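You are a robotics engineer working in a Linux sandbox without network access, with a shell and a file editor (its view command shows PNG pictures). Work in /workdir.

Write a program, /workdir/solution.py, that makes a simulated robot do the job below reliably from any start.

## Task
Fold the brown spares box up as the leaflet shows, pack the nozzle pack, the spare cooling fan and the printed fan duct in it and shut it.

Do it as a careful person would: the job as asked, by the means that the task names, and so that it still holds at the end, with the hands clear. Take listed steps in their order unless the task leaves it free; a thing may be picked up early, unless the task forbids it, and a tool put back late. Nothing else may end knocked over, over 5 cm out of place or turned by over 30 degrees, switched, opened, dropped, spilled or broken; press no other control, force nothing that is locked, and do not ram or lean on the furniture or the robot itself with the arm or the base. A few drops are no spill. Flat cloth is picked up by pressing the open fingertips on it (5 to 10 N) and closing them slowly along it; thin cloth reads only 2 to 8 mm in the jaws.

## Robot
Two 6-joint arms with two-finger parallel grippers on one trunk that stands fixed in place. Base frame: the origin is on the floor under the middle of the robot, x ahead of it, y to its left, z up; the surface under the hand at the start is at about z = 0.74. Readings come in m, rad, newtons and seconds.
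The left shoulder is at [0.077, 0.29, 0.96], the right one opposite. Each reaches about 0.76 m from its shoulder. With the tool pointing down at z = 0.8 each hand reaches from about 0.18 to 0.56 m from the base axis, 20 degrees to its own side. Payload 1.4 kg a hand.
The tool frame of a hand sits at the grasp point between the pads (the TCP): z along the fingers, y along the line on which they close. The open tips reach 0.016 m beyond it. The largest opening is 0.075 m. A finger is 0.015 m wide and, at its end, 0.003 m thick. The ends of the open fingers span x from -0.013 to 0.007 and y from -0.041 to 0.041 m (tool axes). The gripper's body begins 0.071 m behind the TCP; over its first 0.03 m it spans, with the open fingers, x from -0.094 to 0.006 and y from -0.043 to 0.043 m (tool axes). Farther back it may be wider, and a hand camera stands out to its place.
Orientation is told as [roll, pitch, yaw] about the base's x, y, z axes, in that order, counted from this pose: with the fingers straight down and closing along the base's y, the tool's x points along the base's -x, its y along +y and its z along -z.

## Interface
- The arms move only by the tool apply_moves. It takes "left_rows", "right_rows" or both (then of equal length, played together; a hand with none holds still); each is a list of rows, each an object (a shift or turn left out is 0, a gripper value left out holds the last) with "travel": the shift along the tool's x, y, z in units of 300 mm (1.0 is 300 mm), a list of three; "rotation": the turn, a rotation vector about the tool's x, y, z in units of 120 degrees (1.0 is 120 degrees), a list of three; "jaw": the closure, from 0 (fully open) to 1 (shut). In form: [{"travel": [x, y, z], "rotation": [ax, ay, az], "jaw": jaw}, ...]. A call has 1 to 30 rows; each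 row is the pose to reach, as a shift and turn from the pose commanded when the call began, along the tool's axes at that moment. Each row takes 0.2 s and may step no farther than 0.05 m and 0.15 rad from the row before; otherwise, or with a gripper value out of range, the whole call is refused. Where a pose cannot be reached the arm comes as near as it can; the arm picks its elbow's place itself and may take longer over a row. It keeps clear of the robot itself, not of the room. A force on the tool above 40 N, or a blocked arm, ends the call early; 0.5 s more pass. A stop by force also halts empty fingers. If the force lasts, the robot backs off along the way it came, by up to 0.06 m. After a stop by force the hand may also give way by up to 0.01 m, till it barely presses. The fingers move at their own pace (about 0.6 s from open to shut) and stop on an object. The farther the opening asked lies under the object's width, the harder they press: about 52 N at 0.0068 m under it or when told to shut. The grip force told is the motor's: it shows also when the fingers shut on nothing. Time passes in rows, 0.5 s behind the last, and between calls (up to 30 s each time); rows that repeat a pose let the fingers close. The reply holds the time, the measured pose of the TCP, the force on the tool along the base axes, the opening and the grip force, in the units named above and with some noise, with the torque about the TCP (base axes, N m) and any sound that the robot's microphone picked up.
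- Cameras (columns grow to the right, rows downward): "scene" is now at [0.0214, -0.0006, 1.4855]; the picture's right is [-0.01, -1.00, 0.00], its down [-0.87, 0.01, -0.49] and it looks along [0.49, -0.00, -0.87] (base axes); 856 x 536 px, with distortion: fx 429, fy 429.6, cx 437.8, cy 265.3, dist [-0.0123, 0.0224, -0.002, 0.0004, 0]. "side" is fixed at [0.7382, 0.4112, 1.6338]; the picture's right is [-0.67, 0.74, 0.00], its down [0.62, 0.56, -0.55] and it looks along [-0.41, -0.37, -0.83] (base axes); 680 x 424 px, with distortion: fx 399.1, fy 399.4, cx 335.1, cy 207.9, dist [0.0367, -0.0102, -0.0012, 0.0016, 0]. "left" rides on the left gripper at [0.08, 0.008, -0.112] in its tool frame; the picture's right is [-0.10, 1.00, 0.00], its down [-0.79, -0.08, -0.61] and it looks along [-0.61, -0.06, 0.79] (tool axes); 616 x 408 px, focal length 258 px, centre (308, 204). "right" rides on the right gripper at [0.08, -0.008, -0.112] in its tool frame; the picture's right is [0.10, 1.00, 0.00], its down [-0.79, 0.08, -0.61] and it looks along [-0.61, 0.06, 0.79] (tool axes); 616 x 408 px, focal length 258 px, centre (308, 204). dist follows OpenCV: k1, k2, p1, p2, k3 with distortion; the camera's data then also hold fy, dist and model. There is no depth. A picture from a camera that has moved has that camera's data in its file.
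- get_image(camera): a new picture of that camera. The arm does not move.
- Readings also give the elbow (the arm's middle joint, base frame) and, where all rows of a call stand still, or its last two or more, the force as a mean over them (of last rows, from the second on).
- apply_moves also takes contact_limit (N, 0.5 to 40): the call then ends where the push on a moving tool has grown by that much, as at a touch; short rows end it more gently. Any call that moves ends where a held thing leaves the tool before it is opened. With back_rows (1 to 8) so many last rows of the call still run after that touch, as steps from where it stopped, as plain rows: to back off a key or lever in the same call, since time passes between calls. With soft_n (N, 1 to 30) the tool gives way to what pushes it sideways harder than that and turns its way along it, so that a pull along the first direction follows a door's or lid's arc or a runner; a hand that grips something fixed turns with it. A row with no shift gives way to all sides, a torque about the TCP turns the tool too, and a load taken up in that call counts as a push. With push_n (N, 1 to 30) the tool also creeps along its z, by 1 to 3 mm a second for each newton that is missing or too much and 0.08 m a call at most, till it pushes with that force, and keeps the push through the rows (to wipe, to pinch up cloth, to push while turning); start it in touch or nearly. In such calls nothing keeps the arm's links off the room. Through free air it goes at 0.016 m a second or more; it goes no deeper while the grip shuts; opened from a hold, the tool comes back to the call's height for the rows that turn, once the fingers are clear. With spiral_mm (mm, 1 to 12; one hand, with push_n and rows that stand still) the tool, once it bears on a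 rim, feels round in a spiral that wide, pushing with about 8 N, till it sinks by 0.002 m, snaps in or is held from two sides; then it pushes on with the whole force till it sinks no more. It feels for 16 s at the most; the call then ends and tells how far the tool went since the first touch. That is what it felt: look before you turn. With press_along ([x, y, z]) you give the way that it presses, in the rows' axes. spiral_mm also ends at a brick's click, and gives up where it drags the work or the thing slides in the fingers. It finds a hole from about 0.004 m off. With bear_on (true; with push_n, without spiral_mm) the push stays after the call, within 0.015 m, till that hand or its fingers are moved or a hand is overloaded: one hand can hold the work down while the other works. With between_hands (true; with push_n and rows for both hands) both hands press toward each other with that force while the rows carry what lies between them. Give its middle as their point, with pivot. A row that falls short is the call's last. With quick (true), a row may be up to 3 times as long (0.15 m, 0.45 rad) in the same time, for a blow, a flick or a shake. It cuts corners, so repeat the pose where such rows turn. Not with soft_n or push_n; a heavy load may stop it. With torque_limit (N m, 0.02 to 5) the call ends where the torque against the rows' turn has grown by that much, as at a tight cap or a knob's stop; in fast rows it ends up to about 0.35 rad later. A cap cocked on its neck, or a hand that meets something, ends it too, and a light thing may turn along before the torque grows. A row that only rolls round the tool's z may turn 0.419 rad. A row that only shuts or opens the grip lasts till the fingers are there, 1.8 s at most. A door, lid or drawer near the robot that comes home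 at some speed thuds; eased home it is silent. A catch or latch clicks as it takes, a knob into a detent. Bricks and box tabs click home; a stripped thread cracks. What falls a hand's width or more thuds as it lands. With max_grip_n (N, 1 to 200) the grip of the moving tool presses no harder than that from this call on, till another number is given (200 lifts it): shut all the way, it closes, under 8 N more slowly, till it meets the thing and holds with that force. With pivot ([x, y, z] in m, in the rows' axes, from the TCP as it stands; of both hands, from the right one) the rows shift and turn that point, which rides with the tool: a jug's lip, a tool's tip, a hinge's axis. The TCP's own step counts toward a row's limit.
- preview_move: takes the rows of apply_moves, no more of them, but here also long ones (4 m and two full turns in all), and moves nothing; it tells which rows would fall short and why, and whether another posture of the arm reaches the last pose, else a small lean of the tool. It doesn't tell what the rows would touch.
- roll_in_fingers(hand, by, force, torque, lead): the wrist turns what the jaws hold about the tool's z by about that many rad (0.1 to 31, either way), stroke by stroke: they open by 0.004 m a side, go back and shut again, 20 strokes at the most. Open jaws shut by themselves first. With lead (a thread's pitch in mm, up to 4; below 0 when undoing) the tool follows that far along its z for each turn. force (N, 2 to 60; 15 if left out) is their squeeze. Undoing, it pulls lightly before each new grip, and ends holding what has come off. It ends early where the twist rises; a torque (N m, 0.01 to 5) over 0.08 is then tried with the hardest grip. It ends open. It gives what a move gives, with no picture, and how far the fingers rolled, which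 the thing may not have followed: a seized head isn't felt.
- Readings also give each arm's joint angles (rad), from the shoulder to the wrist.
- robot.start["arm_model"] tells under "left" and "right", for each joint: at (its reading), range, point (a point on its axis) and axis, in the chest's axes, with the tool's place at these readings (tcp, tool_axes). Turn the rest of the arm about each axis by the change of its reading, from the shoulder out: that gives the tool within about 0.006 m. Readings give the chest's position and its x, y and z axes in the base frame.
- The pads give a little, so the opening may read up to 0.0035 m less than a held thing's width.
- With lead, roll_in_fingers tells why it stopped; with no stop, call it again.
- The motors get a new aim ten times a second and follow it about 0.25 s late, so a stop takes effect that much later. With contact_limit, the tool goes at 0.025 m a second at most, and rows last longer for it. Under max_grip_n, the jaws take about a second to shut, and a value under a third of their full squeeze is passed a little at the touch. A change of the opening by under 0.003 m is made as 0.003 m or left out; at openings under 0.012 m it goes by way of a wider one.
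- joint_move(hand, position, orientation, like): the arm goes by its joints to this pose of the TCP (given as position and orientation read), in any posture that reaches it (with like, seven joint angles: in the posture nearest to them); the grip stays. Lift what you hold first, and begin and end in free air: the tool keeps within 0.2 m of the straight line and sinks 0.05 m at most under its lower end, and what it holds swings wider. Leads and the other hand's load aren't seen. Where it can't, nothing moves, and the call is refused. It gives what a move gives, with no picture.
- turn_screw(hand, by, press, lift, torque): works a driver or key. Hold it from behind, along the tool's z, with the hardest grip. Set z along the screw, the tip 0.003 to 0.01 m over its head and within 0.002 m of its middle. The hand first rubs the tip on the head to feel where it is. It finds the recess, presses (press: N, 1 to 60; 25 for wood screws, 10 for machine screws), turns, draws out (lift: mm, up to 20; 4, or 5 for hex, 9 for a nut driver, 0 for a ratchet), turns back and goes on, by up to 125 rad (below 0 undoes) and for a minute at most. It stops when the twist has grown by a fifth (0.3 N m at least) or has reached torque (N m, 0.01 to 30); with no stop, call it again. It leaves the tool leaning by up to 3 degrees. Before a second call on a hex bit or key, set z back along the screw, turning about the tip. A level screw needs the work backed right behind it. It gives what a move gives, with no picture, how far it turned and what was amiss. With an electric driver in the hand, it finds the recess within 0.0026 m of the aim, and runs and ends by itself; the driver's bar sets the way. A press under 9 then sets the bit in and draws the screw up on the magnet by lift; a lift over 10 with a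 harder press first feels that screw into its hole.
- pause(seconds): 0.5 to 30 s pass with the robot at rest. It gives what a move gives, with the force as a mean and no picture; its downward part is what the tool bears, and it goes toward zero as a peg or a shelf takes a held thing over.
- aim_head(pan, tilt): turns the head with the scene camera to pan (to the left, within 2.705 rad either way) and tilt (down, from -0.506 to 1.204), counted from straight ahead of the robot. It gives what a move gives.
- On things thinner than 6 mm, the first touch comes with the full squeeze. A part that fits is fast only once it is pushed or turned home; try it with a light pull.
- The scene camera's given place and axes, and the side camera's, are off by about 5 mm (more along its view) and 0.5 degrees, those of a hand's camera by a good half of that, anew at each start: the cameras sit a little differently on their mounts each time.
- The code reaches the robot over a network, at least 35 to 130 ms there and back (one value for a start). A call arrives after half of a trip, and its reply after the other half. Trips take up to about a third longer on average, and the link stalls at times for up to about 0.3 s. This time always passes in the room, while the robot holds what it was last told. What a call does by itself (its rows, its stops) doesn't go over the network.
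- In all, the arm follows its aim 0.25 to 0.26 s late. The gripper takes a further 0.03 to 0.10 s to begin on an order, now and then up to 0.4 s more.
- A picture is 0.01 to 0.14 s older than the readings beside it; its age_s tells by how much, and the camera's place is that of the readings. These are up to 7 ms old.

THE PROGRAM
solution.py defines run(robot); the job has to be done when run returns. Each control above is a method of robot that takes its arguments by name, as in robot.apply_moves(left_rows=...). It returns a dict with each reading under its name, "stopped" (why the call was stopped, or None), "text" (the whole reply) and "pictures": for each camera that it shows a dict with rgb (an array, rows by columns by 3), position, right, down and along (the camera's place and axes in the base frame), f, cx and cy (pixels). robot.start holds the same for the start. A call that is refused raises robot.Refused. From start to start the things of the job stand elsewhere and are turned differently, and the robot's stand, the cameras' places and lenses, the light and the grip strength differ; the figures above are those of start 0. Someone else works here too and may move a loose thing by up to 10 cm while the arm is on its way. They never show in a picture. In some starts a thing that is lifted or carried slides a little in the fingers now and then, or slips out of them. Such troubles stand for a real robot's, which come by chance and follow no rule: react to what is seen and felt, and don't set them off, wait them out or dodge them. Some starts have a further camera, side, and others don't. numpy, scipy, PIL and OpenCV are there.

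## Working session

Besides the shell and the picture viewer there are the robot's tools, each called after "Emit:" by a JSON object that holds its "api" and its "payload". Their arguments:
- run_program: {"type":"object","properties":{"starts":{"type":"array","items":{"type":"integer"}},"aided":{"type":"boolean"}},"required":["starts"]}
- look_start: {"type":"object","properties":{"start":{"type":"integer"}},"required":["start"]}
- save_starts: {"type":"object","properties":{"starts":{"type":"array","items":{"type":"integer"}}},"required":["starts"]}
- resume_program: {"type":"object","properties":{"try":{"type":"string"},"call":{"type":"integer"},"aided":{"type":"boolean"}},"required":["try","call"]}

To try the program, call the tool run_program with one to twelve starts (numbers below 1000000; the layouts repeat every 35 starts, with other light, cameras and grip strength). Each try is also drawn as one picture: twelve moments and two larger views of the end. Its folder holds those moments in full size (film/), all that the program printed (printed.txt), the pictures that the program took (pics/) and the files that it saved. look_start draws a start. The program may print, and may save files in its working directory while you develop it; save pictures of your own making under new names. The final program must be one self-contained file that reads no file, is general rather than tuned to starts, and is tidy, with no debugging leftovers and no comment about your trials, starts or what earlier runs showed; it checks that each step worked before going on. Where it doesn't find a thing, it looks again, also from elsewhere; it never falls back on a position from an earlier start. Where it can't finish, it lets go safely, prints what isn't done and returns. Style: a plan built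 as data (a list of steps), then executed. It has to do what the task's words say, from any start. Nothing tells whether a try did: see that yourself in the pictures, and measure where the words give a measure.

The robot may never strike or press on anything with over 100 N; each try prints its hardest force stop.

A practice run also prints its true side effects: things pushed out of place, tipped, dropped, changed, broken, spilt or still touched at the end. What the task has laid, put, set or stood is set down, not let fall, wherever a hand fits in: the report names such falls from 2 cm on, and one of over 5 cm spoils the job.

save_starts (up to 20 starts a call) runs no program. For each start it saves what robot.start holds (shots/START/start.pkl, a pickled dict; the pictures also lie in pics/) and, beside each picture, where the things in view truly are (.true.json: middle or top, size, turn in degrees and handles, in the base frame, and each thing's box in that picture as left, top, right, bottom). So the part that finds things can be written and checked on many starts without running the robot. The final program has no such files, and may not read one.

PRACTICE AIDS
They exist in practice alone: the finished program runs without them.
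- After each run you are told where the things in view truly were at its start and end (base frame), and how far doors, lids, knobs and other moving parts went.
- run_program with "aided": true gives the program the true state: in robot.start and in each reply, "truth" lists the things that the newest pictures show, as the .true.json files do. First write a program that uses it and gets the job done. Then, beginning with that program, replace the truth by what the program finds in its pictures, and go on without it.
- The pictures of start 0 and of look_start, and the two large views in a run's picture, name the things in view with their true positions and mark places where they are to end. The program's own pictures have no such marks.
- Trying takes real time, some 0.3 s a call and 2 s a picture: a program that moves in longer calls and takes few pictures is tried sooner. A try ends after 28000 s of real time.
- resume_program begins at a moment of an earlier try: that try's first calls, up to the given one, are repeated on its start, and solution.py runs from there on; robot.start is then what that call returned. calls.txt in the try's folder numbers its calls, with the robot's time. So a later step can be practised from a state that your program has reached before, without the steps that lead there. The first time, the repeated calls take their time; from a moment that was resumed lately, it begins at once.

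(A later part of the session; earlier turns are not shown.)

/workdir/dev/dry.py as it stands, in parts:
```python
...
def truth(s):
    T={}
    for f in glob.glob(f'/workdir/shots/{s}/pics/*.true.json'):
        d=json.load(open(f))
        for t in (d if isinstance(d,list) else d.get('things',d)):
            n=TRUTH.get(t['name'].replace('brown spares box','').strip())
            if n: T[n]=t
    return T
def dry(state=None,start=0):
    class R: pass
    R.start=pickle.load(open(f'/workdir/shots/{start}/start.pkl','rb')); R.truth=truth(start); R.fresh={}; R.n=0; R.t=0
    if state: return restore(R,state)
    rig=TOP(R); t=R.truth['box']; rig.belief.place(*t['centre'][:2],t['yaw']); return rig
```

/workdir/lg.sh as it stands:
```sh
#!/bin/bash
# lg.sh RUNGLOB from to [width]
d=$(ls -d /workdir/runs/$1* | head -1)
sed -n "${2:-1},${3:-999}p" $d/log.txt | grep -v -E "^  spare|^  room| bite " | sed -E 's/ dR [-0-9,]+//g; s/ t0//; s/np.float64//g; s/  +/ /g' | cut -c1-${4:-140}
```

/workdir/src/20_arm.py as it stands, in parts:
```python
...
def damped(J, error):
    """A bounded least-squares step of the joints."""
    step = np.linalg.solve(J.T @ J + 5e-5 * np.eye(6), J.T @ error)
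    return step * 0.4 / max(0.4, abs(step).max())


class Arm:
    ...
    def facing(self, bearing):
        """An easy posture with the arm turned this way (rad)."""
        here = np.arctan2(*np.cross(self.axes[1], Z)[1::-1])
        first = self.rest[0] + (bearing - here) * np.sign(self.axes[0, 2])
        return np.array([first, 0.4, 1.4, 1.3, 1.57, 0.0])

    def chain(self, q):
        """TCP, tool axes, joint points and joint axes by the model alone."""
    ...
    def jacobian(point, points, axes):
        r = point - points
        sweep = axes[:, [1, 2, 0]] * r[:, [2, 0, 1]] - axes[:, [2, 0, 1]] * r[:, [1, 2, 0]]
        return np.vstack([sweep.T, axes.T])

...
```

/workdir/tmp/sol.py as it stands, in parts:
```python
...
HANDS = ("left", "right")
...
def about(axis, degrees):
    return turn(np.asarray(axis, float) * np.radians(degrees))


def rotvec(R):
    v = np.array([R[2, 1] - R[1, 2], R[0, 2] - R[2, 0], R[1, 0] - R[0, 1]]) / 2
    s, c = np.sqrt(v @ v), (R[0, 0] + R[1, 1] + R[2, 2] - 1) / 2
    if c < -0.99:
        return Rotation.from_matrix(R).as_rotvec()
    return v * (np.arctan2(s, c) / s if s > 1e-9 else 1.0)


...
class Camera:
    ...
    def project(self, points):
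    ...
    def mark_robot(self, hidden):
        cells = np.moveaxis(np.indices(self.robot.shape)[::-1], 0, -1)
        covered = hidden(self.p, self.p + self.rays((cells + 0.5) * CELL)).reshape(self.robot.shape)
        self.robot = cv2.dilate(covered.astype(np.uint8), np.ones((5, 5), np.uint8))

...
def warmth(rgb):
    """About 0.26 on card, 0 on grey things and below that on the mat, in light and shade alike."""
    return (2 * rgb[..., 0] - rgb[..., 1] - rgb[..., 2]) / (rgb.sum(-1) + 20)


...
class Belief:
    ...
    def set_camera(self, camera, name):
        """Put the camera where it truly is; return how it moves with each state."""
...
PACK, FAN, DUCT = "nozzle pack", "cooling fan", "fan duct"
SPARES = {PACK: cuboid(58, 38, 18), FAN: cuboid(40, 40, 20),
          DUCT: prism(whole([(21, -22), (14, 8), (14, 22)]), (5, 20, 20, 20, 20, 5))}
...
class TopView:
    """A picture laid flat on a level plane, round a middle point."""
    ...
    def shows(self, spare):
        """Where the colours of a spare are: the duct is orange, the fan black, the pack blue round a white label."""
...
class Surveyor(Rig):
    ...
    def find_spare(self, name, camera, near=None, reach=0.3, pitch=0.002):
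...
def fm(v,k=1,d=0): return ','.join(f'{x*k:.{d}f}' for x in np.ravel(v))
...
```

View /workdir/tmp/a.png

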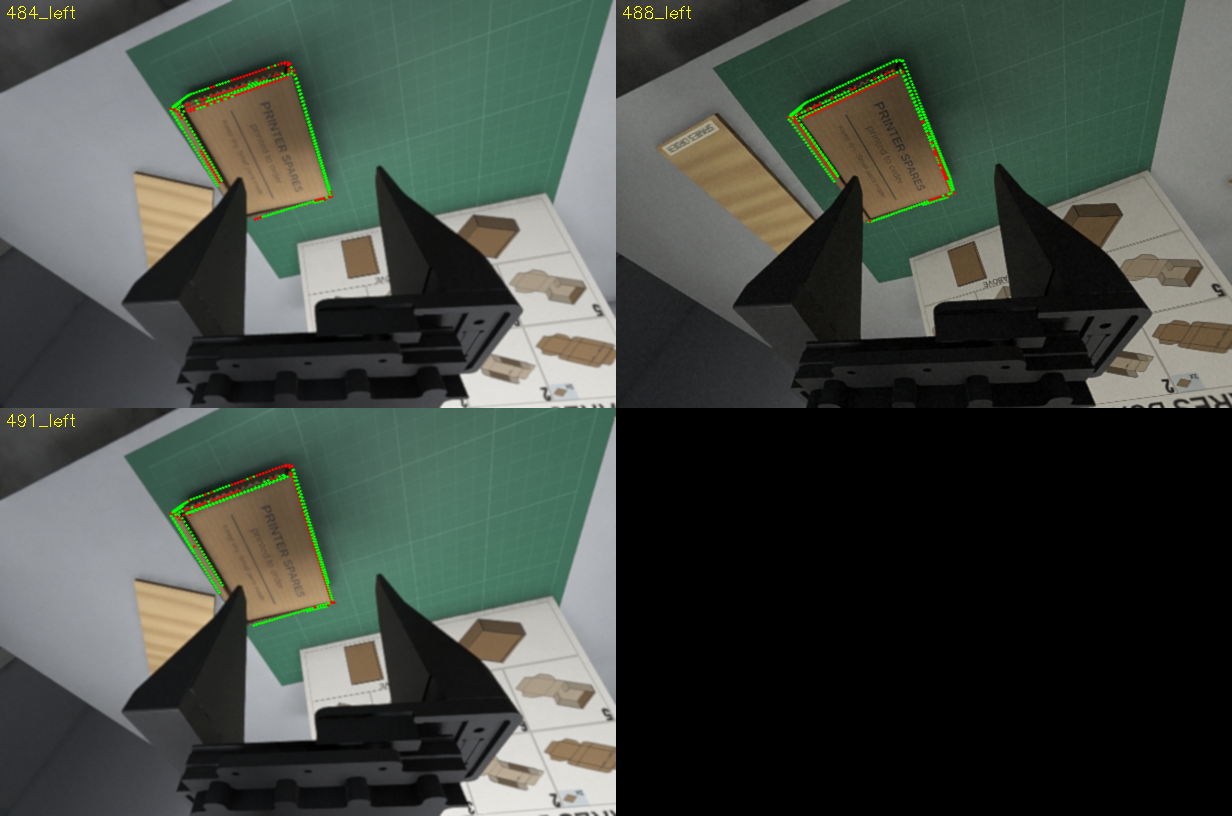

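```bash
cd /workdir; ./lg.sh 070_start19 20 100 150 | grep -v " off "; python3 dev/mont.py runs/070_start19/ov/070_left.png runs/070_start19/ov/084_left.png -c 2 -s 1
```

```text
== mark 2 call 24 t=41
-- 3 raise one side @24
 pinch sideR start 0 inset 3 0 -1 -30 45 [50. 45. 50.]
 look 26 l 152/203 -0,0,1 [32/33] 
 29 bent l:84,-5,7 e 1,-5,6 F -0,-2,22 g43/0 | box -2,0,1 y-0 sideR=14
 look 32 l 110/126 -1,-2,0 [30/31] 
 pinch sideR start 14 inset 15 0 -1 -30 60 [88. 59. 50.]
 look 34 l 126/143 1,1,0 [32/33] 
 37 bent l:76,-7,8 e 5,-7,6 F 3,-2,22 g45/0 | box -5,-1,-0 y-0 sideR=74
 look 40 l 153/177 3,-2,1 [63/66] 
 pinch sideR start 43 inset 27 0 -1 -30 60 [147. 39. 16.]
 look 42 l 161/186 0,1,1 [63/66] 
 45 bent l:64,-6,6 e 4,-6,5 F 1,-2,23 g11/6 | box -2,-1,-0 y-0 sideR=136 bearR=-2 fearR=-2
 look 48 l 152/187 0,-1,0 [61/76] 
== mark 3 call 48 t=131
-- 4 lay the box ready @48
 slide ('sideR', 25, 20, -1) 5 4 455,210,741
 look 50 l 241/322 -8,2,-4 [67/88] 
 52 grip 2.0 l:91,28,29 e -1,-3,-1 F -1,1,-1 g2/60 | box -6,-1,1 y-0 
 54 slid l:120,127,27 e 2,-0,-3 F -3,4,-0 g2/60 | box 23,158,1 y-38 
 look 56 l 164/233 -8,3,-1 [67/80] 
== mark 4 call 56 t=151
-- 5 clear the way @56
== mark 5 call 57 t=159
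-- 6 gauge the right arm @57
 look 59 r 179/203 12,-15,-3 [18/18] 
 look 61 r 213/310 -11,1,2 [26/26] 
 look 63 r 175/250 -7,-2,3 [11/11] 
 look 65 r 241/294 11,-4,3 [18/18] 
 look 67 r 202/338 7,-5,-4 [34/34] 
== mark 6 call 68 t=186
-- 7 raise the near side @68
 pinch sideL start 0 inset 3 0 -1 0 40 [44. 39. 51.]
 look 70 l 73/179 8,-1,-0 [4/34] 
!! SETBACK the box is not as it was thought to be look < pinch < raise_panel < raise_side
 70 at l:-85,1,22 e -2,1,-2 F 1,0,0 g64/0 | r:-160,-688,240 e -3,0,-0 F 2,-1,1 g75/0 | box -7,-2,1 y0 
 box 0.75 451,208,740 0
 look 77 l 251/330 3,0,-1 [0/34] 
 pinch sideL start 0 inset 3 0 1 0 40 [44. 39. 51.]
 look 84 l 63/156 -1,-2,1 [2/34] 
!! SETBACK the box is not as it was thought to be look < pinch < raise_panel < raise_side
 84 at l:-86,3,23 e -2,3,-1 F -3,1,1 g66/0 | r:-148,-690,238 e -1,-1,-1 F 0,2,1 g75/0 | box 3,-2,1 y0 
 box 0.75 449,208,740 0
 look 91 l 247/336 -2,-2,-1 [0/34] 
 pinch sideL start 0 inset 3 0 1 -15 40 [44. 39. 51.]
 look 98 l 94/163 2,-1,1 [16/35] 
101 bent l:-92,3,7 e -9,3,5 F -6,1,22 g46/3 | box 1,-4,-0 y0 sideL=42
 look 104 l 89/118 1,2,0 [25/32] 
 pinch sideL start 16 inset 16 0 -1 0 40 [68. 40. 55.]
 look 107 l 47/149 -2,-0,-1 [3/34] 
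!! SETBACK the box is not as it was thought to be look < pinch < raise_panel < raise_side
107 at l:-71,-2,35 e -0,-2,-2 F 4,-1,-2 g75/0 | r:-150,-688,238 e -1,-0,-1 F -1,0,0 g75/0 | box 1,-2,1 y0 
 box 0.74 451,208,740 0
 look 114 l 235/332 0,-3,-1 [0/34] 
 pinch sideL start 19 inset 16 0 1 0 40 [71. 39. 54.]
 look 121 l 80/140 2,2,1 [17/35] 
```

View /workdir/tmp/a.png

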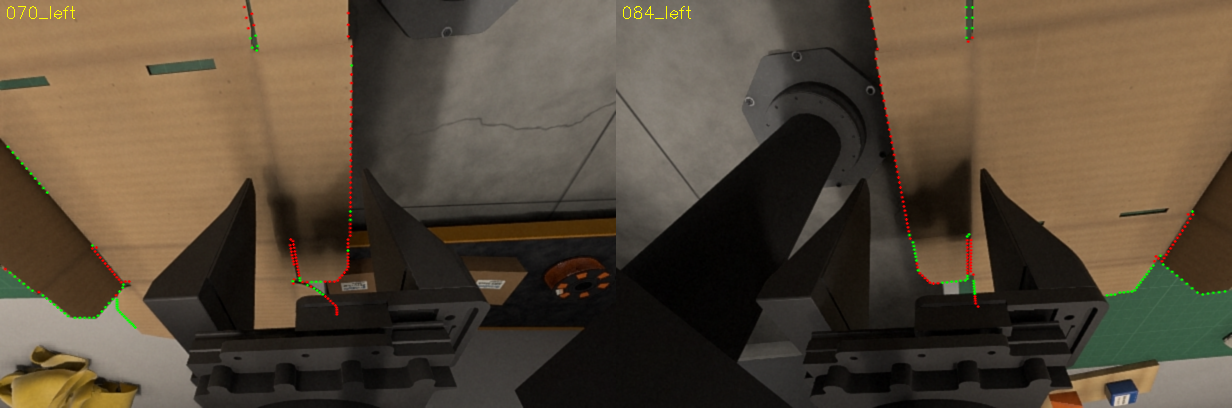

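```bash
cd /workdir; ls runs/070_start19/pics | sed -n 1,60p | tr '\n' ' ' | cut -c1-600; python3 - <<'E'
import cv2,numpy as np
im=cv2.imread('runs/070_start19/ov/070_left.png')[...,::-1].astype(float)
w=lambda c:(2*c[0]-c[1]-c[2])/(c.sum()+20)
for u,v in ((345,50),(358,50),(345,120),(358,120),(358,200),(500,100),(200,120),(50,360),(30,220)):
    c=im[v-2:v+3,u-2:u+3].mean((0,1)); print(u,v,c.round(),round(w(c),3))
E
./lg.sh 070_start19 405 443 170
```

```text
000_left.json 000_left.png 000_right.json 000_right.png 000_scene.json 000_scene.png 000_side.json 000_side.png 005_scene.json 005_scene.png 006_scene.json 006_scene.png 007_scene.json 007_scene.png 010_left.json 010_left.png 012_left.json 012_left.png 015_left.json 015_left.png 017_left.json 017_left.png 020_left.json 020_left.png 022_left.json 022_left.png 027_scene.json 027_scene.png 028_scene.json 028_scene.png 029_scene.json 029_scene.png 032_left.json 032_left.png 040_left.json 040_left.png 043_left.json 043_left.png 051_left.json 051_left.png 054_left.json 054_left.png 062_left.json 062
345 50 [153. 121.  87.] 0.258
358 50 [38. 35. 30.] 0.086
345 120 [151. 120.  85.] 0.259
358 120 [37. 34. 30.] 0.08
358 200 [42. 39. 34.] 0.081
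500 100 [119. 112. 103.] 0.062
200 120 [164. 128.  89.] 0.276
50 360 [137. 112.  65.] 0.292
30 220 [74. 52. 31.] 0.369
 move nozzle pack 1.32,270.00,-30.00,0.00
515 down r:174,-368,9 e 1,-1,0 F -5,-1,1 g75/0 | box 2,-3,-1 y0 
516 shut r:174,-369,10 e 1,-1,0 F -1,-0,1 g58/8 | box 2,-3,-1 y0 
517 lifted r:161,-370,88 e -1,1,-2 F -1,-0,-1 g58/8 | box 2,-3,-1 y0 
 look 519 r 207/347 3,-1,-1 [3/6] 
520 set r:-27,-26,3 e 1,-3,0 F -1,-2,2 g58/12 | box 3,-4,-1 y1 
522 off r:-27,-38,97 e 1,-1,-2 F 7,6,-1 g68/0 | box 3,-4,-1 y1 
 mend flap 63>29 share 0.59 gain 57.0
 look 524 r 374/592 1,1,-1 [2/37] lid=-11/14 flap=29/62
 move nozzle pack 1.32,90.00,-30.00,0.00
 look 527 r 397/598 -0,0,0 [2/37] lid=-10/14 wingL=107/100 flap=28/62
529 down r:-19,-25,15 e 1,6,15 F -7,-6,5 g74/0 | box 3,-4,-1 y1 
530 shut r:-15,-27,14 e 5,4,12 F 3,1,3 g61/10 | box 3,-4,-1 y1 
531 lifted r:-19,-42,80 e -2,-0,-2 F -2,-1,-1 g61/10 | box 2,-10,-1 y1 
 reseat 99 240 -0,-7,0
 look 533 r 240/366 3,7,-0 [0/9] back=57/46
 >> 534 stopped in row 18 (right hand): the held thing left the tool; the commanded pose is now the measured one
!! SETBACK stopped in row 18 (right hand): the held thing left the tool; the commanded pose is now th play < follow < set_spare_down < <genexpr> < pack
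534 at l:-119,353,239 e 0,0,0 F 0,-1,0 g75/0 | r:-20,-24,38 e 0,0,0 F 5,3,-1 g36/0 | box 3,-4,-1 y0 back=46
 box 0.70 436,130,740 3
 box 0.70 436,130,740 3
 look 544 l 340/511 1,-1,1 [3/20] back=54/46 lid=3/14 wingR=107/100
 look 548 r 239/463 1,-2,-2 [14/27] back=53/46
!! SETBACK the nozzle pack has left the fingers set_spare_down < <genexpr> < pack
548 at l:-119,353,241 e -3,-2,2 F 2,2,1 g75/0 | r:-29,-36,98 e -2,2,-1 F 1,1,0 g0/46 | box 5,-3,-0 y0 
 box 0.79 438,129,740 3
 look 555 l 344/522 3,-4,-0 [1/18] lid=7/14
!! SETBACK the nozzle pack is not to be seen search < recover
564 at l:-117,352,236 e -1,-2,-3 F 2,1,1 g75/0 | r:-170,-605,238 e -2,0,-1 F 2,-1,-1 g74/0 | box 3,-5,-0 y-0 
EXC RuntimeError('too many setbacks') setback_log:2344 < carry_out:2228 < steps:2349 < <lambda>:2352
```

```bash
cd /workdir; sed -n 375,418p runs/070_start19/log.txt | sed -E 's/ dR [-0-9,]+//g; s/ t0//; s/  +/ /g' | cut -c1-130; python3 dev/mont.py runs/070_start19/ov/{497,511,519,524}_right.png -c 2 -s 1
```

```text
-- 24 clear the way @481
== mark 24 call 482 t=1524
-- 25 pack the cooling fan @482
 move cooling fan 1.29,0.00,-45.00,0.00
 spare cooling fan 0.66 465,-279,749 16
 move cooling fan 1.29,0.00,-45.00,0.00
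 spare cooling fan 0.74 469,-274,749 16
488 down r:24,-416,14 e 4,-3,4 F -3,1,5 g66/0 | box 3,-3,-1 y0 
489 shut r:26,-415,14 e 5,-1,3 F 0,0,1 g39/15 | box 3,-3,-1 y0 
490 lifted r:3,-417,88 e -1,0,0 F 2,2,-4 g39/16 | box 3,-3,-1 y0 
 look 492 r 161/263 -2,1,1 [13/24] 
493 set r:32,33,5 e 1,-2,1 F -1,-1,1 g39/16 | box 3,-3,-1 y0 
495 off r:30,15,90 e -1,-0,-5 F -0,1,-0 g49/0 | box 3,-3,-1 y0 
 mend lid 14>-30 share 0.87 gain 50.5
 look 497 r 403/595 4,-0,-2 [1/37] lid=-30/15
 spare cooling fan 0.66 468,152,740 60
== mark 25 call 497 t=1562
-- 26 pack the fan duct @497
 move fan duct 1.32,0.00,-30.00,0.00
 spare fan duct 0.91 528,-254,749 288
501 down r:77,-394,10 e -1,1,1 F -0,1,3 g70/0 | box 3,-3,-1 y0 
502 shut r:78,-396,10 e -1,-1,-0 F 1,0,0 g44/16 | box 3,-3,-1 y0 
503 lifted r:76,-385,91 e 0,-1,0 F 0,0,-2 g44/16 | box 3,-3,-1 y0 
 look 506 r 136/234 -2,1,1 [1/21] lid=-29/15
507 set r:-31,34,3 e 0,-1,0 F 0,0,1 g44/16 | box 3,-3,-1 y0 
509 off r:-33,22,98 e -2,1,-1 F -0,0,-1 g53/0 | box 2,-3,-1 y0 
 look 511 r 388/604 2,-1,-1 [1/37] lid=-28/15
 spare fan duct 0.88 410,175,740 88
== mark 26 call 511 t=1610
-- 27 pack the nozzle pack @511
 move nozzle pack 1.32,270.00,-30.00,0.00
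 spare nozzle pack 0.66 622,-223,749 104
515 down r:174,-368,9 e 1,-1,0 F -5,-1,1 g75/0 | box 2,-3,-1 y0 
516 shut r:174,-369,10 e 1,-1,0 F -1,-0,1 g58/8 | box 2,-3,-1 y0 
517 lifted r:161,-370,88 e -1,1,-2 F -1,-0,-1 g58/8 | box 2,-3,-1 y0 
 look 519 r 207/347 3,-1,-1 [3/6] 
520 set r:-27,-26,3 e 1,-3,0 F -1,-2,2 g58/12 | box 3,-4,-1 y1 
522 off r:-27,-38,97 e 1,-1,-2 F 7,6,-1 g68/0 | box 3,-4,-1 y1 
 mend flap 63>29 share 0.59 gain 57.0
 look 524 r 374/592 1,1,-1 [2/37] lid=-11/14 flap=29/62
 spare nozzle pack 0.64 418,107,740 16
 move nozzle pack 1.32,90.00,-30.00,0.00
 look 527 r 397/598 -0,0,0 [2/37] lid=-10/14 wingL=107/100 flap=28/62
 spare nozzle pack 0.63 417,107,740 20
```

View /workdir/tmp/a.png

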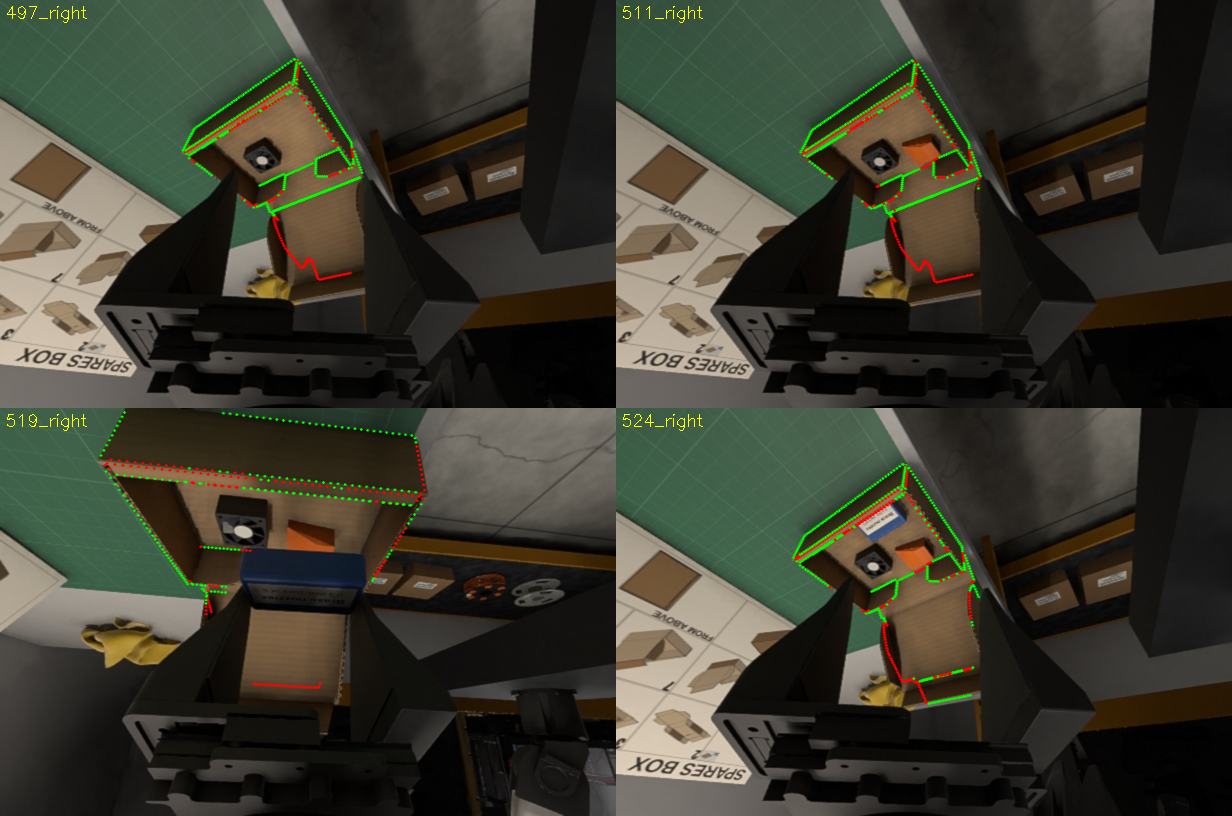

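```bash
cd /workdir; for s in 12 34; do grep -A40 "^-- 25" runs/070_start$s/log.txt | grep -E "spare|move| set | down " | sed -E 's/ dR [-0-9,]+//g; s/ t0//; s/  +/ /g; s/\| box.*//' | head -16; done; sed -n 1,12p runs/070_start19/log.txt; grep -n -i "image" runs/070_start19/calls.txt | tail -24 | head -14 | cut -c1-100; ls runs/070_start19/pics | grep right.png | tail -14 | tr '\n' ' '
```

```text
 move cooling fan 1.29,0.00,-45.00,0.00
 spare cooling fan 0.94 613,-152,749 56
400 down r:205,-290,13 e 3,-1,2 F -6,-0,2 g66/0 
405 set r:33,33,7 e 2,-2,3 F -1,-1,1 g40/13 
 spare cooling fan 0.67 452,178,740 76
 move fan duct 1.37,270.00,-30.00,0.00
 spare fan duct 0.75 547,-100,749 56
413 down r:121,-229,12 e -1,2,2 F -6,-3,3 g54/0 
419 set r:-30,21,6 e 1,-0,3 F -1,-2,2 g33/13 
 spare fan duct 0.89 392,180,740 176
 move nozzle pack 1.32,270.00,-30.00,0.00
 spare nozzle pack 0.80 471,-52,749 64
427 down r:56,-191,12 e -0,1,2 F -3,-1,2 g75/0 
433 set r:0,-24,4 e 0,-1,2 F -2,-2,2 g60/15 
 spare nozzle pack 0.81 425,125,740 172
 move cooling fan 1.29,270.00,-45.00,0.00
 spare cooling fan 0.91 367,-103,749 4
408 down r:-59,-241,12 e 1,-1,1 F -1,1,3 g66/0 
413 set r:32,35,7 e 1,0,4 F -0,-1,2 g40/14 
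 spare cooling fan 0.70 448,176,740 72
 move fan duct 1.32,180.00,-30.00,0.00
 spare fan duct 0.94 450,-96,749 272
421 down r:23,-236,13 e -0,1,3 F -1,-1,0 g70/0 
426 set r:-30,34,5 e 1,-1,3 F -2,-3,2 g44/13 
 spare fan duct 0.95 387,171,740 272
 move nozzle pack 1.32,270.00,-30.00,0.00
 spare nozzle pack 0.84 534,-95,749 92
434 down r:107,-239,12 e -0,1,2 F -1,-1,1 g75/0 
439 set r:0,-25,4 e 0,-2,2 F -5,-4,4 g58/13 
 spare nozzle pack 0.84 421,120,740 8
-- 0 find the things @0
  box 0.75 536,64,740 36
    look 5 s 296/355  
  room 0.106 0.732,0.113,-5.280 board 0.80 522,-250,740 105 edge 0.351
  spare nozzle pack 0.66 611,-222,749 120
  spare cooling fan 0.80 444,-272,749 88
  spare fan duct 0.91 528,-247,749 288
== mark 0 call 6 t=7
-- 1 gauge the left arm @6
    look 8 l 192/192 10,-0,4 
    look 10 l 101/103 6,-0,-1 
    look 12 l 148/156 3,2,1 
484:484 1527.5 s get_image
486:486 1529.7 s get_image
492:492 1547.0 s get_image
497:497 1562.5 s get_image
499:499 1571.0 s get_image
506:506 1594.9 s get_image
511:511 1610.0 s get_image
513:513 1615.6 s get_image
519:519 1632.3 s get_image
524:524 1647.8 s get_image
527:527 1655.5 s get_image
533:533 1672.0 s get_image
542:542 1695.7 s get_image
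544:544 1698.8 s get_image
521_right.png 538_right.png 540_right.png 546_right.png 551_right.png 553_right.png 561_right.png 566_right.png 568_right.png 574_right.png 579_right.png 582_right.png 588_right.png 604_right.png 
```

```bash
cd /workdir; python3 - <<'E'
import cv2,numpy as np
ims=[cv2.imread(f'runs/070_start19/pics/{n}_right.png') for n in (538,540,553,568)]
cv2.imwrite('tmp/a.png',np.vstack([np.hstack(ims[:2]),np.hstack(ims[2:])]))
E
```

```text
(no output)
```

View /workdir/tmp/a.png

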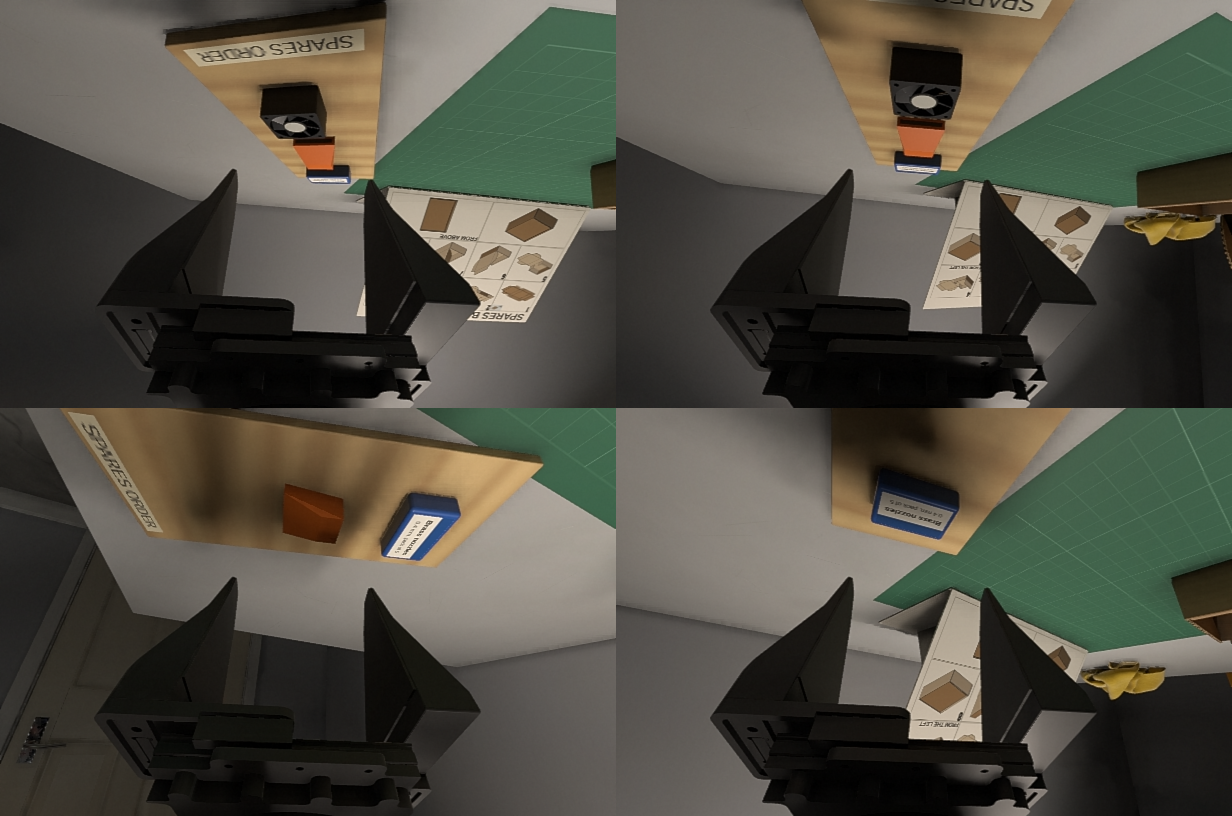

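```bash
cd /workdir; cat > dev/off.py <<'E'
"""offline: camera of a saved picture under the belief of a mark"""
import sys; sys.path.insert(0,'/workdir/dev')
from dry import *
from PIL import Image
def load(run,n,name):
    d=glob.glob(f'/workdir/runs/{run}*')[0]; j=json.load(open(f'{d}/pics/{n:03d}_{name}.json')); j['rgb']=np.array(Image.open(f'{d}/pics/{n:03d}_{name}.png').convert('RGB')); return j
def pics(run,name):
    d=glob.glob(f'/workdir/runs/{run}*')[0]; return sorted(int(os.path.basename(f).split('_')[0]) for f in glob.glob(f'{d}/pics/*_{name}.png'))
def cam(rig,run,n,name):
    c=Camera(load(run,n,name))
    if name in HANDS:
        a=rig.arms[name]; R=c.R@a.eye_axes.T; p=c.p-R@a.eye; q=a.facing(np.arctan2(*(p-a.points[0])[1::-1]))
        for _ in range(100):
            h,A,pts,ax=a.chain(q); q=np.clip(q+damped(a.jacobian(h,pts,ax),np.r_[p-h,rotvec(R@A.T)]),*a.limits)
        a.q=q; a.aim=q.copy(); a.errors['play']=np.zeros(6)
    rig.belief.set_camera(c,name); c.mark_robot(rig.room.hides); return c
def start_truth(s): return {k:(np.array(t['centre']),t['yaw']) for k,t in truth(s).items() if k in('pack','fan','duct')}
KEY={PACK:'pack',FAN:'fan',DUCT:'duct'}
def draw(c,name,foot,yaw,im,col):
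    uv=c.project(SPARES[name]@about(Z,yaw).T+foot); cv2.polylines(im,[cv2.convexHull(np.int32(uv*8))],True,col,1,cv2.LINE_AA,3)
E
cat > tmp/h1.py <<'E'
import sys; sys.path.insert(0,'dev')
from off import *
rig=dry('070_start19:24',19); T=start_truth(19); out=[]
for n,name in ((540,FAN),(568,PACK),(553,DUCT)):
    c=cam(rig,'070_start19',n,'right'); rig.arms['right'].gap=.075; t,y=T[KEY[name]]; t[2]=.749
    rig.find_spare(name,c,t,.14,.001); print(fm(t,1e3),y)
    im=c.image.astype(np.uint8)[...,::-1].copy(); draw(c,name,t,y,im,(0,255,0)); draw(c,name,*rig.spares[name],im,(0,0,255))
    v=TopView(c,t,.14,.001,rig.room.hides); m=v.rgb.astype(np.uint8)[...,::-1].copy(); m2=m.copy(); m2[v.shows(name)]=(255,0,255); m2[~v.seen]//=3
    out.append(np.hstack([im[:280,100:520],m,m2]))
cv2.imwrite('tmp/a.png',np.vstack(out))
E
python3 tmp/h1.py
```

```text
  spare cooling fan 0.75 474,-276,749 16
442,-275,749 -73.0
  spare nozzle pack 0.65 620,-223,749 104
605,-226,749 -73.0
  spare fan duct 0.91 528,-255,749 284
523,-250,749 -73.0
```

View /workdir/tmp/a.png

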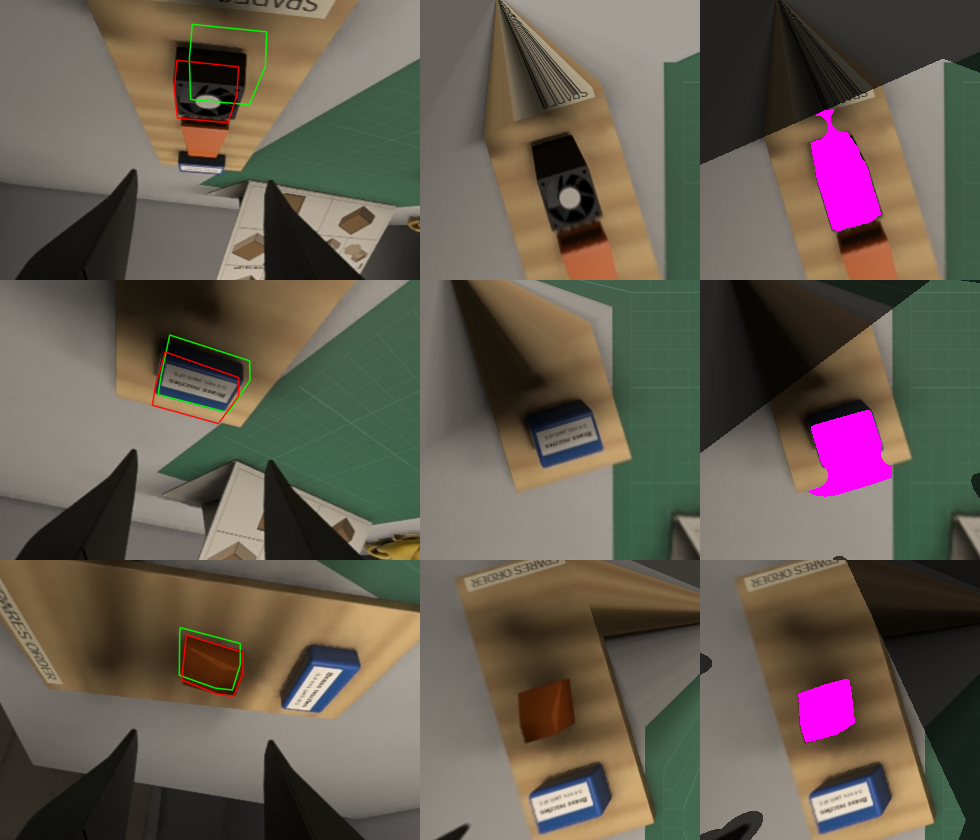

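```bash
cd /workdir; cat > tmp/h2.py <<'E'
import sys; sys.path.insert(0,'dev')
from dry import *
o=[]
for s in range(35):
    st=pickle.load(open(f'shots/{s}/start.pkl','rb')); r=[]
    for n in ('scene','left','right'):
        im=cv2.GaussianBlur(np.asarray(st['pictures'][n]['rgb'],np.float32),(0,0),1.5); w=warmth(im); L=im.sum(-1); g=(2*im[...,1]-im[...,0]-im[...,2])/(L+20)
        grey=(abs(w)<0.14)&(abs(g)<0.06)&(L>250); card=(w>0.16)&(w<0.4)&(L>200)
        r.append(f"{np.median(w[grey])*100:.0f}/{np.median(w[card])*100 if card.sum()>500 else 0:.0f}")
    o.append(f'{s}:'+','.join(r))
print('  '.join(o))
E
python3 tmp/h2.py
```

```text
0:3/24,2/23,1/22  1:0/21,1/23,4/26  2:7/28,5/26,4/25  3:-1/19,0/20,2/22  4:2/23,3/24,0/20  5:4/25,3/24,5/25  6:-1/21,3/24,-0/21  7:-0/21,-1/19,1/22  8:7/29,8/29,4/25  9:6/28,1/22,7/27  10:-0/21,-1/20,-0/20  11:2/23,6/27,1/22  12:-1/19,-2/18,-2/18  13:6/27,1/22,1/21  14:-2/20,-3/18,3/23  15:3/24,7/28,8/29  16:1/21,2/23,7/26  17:7/28,4/25,3/25  18:5/28,1/23,5/27  19:5/25,6/27,5/25  20:3/24,-1/20,0/21  21:2/23,2/23,1/22  22:-4/17,-2/20,-0/21  23:2/23,1/21,3/23  24:0/20,1/22,4/23  25:3/24,3/24,5/25  26:4/25,5/26,7/27  27:2/22,3/24,-1/19  28:2/23,1/22,-2/19  29:-0/20,-1/19,-2/18  30:1/22,1/22,1/22  31:6/28,8/29,7/28  32:1/22,8/29,2/23  33:1/21,1/21,1/21  34:3/24,0/21,1/22
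```

```bash
cd /workdir; for s in 6 12 19 34; do echo "# $s"; grep -A2 "bend fear" runs/070_start$s/log.txt | grep -E "bend|pin|>>" | sed 's/np.float64//g' | cut -c1-150; done; grep -n "arm would meet" -r runs/*/log.txt | cut -c1-200 | tail -8; cat runs/070_start34/calls.txt | sed -n '131p;154p' | cut -c1-300
```

```text
# 6
  bend fearL -117,-106,-12,1 [ -1. 155.]
  pin (((55.0), -92, 1.4), 45, -35, 0) 0.3
  bend fearR 117,-106,180,1 [  1. 155.]
  pin (((-72.0), -100, 1.4), 135, -35, 0) 0.29
# 12
  bend fearL -117,-106,-12,1 [ -2. 155.]
  pin (((55.0), -92, 1.4), 45, -35, -15) 0.33
  bend fearR 117,-106,180,1 [ -0. 155.]
  pin (((-72.0), -100, 1.4), 135, -35, 0) 0.3
# 19
  bend fearL -117,-106,-12,1 [  2. 155.]
  pin (((55.0), -92, 1.4), 45, -35, -15) 0.21
  bend fearR 117,-106,180,1 [  2. 155.]
  pin (((-72.0), -100, 1.4), 135, -35, 0) 0.25
# 34
  bend fearL -117,-106,-12,1 [ -1. 155.]
  pin (((55.0), -92, 1.4), 45, -35, 0) 0.34
  bend fearR 117,-106,180,1 [ -3. 155.]
  pin (((-72.0), -100, 1.4), 135, -20, 0) 0.15
    >> 131 right hand out of reach, approached as far as the arm can: row 18 (row 18: the arm would meet the other arm; short by 0.006 m and 0.017 rad
  bend fearR 117,-106,180,1 [ -3. 155.]
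  pin (((-72.0), -100, 1.4), 135, -20, 0) 0.2
  bend fearR 117,-106,180,1 [ 34. 155.]
  pin (((-72.0), -100, 1.4), 135, -35, 0) 0.18
runs/019_start30/log.txt:1:   >> ["left hand out of reach, approached as far as the arm can: row 1 (row 1: the arm would meet the robot's body; short by 0.004 m and 0.017 rad)"]
runs/046_start0/log.txt:34:    >> 225 right hand out of reach, approached as far as the arm can: row 15 (row 15: the arm would meet the robot's body; short by 0.005 m and 0.0 rad)
runs/060_start34/log.txt:34:    >> 35 left hand out of reach, approached as far as the arm can: row 15 (row 15: the arm would meet the robot's body; short by 0.01 m and 0.035 rad)
runs/061_start0/log.txt:34:    >> 35 left hand out of reach, approached as far as the arm can: row 17 (row 17: the arm would meet the robot's body; short by 0.003 m and 0.017 rad)
runs/063_start0/log.txt:28:    >> 27 left hand out of reach, approached as far as the arm can: row 13 (row 13: the arm would meet the robot's body; short by 0.009 m and 0.035 rad)
runs/069_start19/log.txt:220:    >> 267 right hand out of reach, approached as far as the arm can: row 4 (row 4: the arm would meet the other arm; short by 0.022 m and 0.0 rad)
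runs/070_start34/log.txt:114:    >> 131 right hand out of reach, approached as far as the arm can: row 18 (row 18: the arm would meet the other arm; short by 0.006 m and 0.017 rad)
runs/070_start34/log.txt:129:    >> 154 left hand out of reach, approached as far as the arm can: row 21 (row 21: the arm would meet the other arm; short by 0.005 m and 0.105 rad)
131 424.3 s apply_moves
154 493.1 s apply_moves
```

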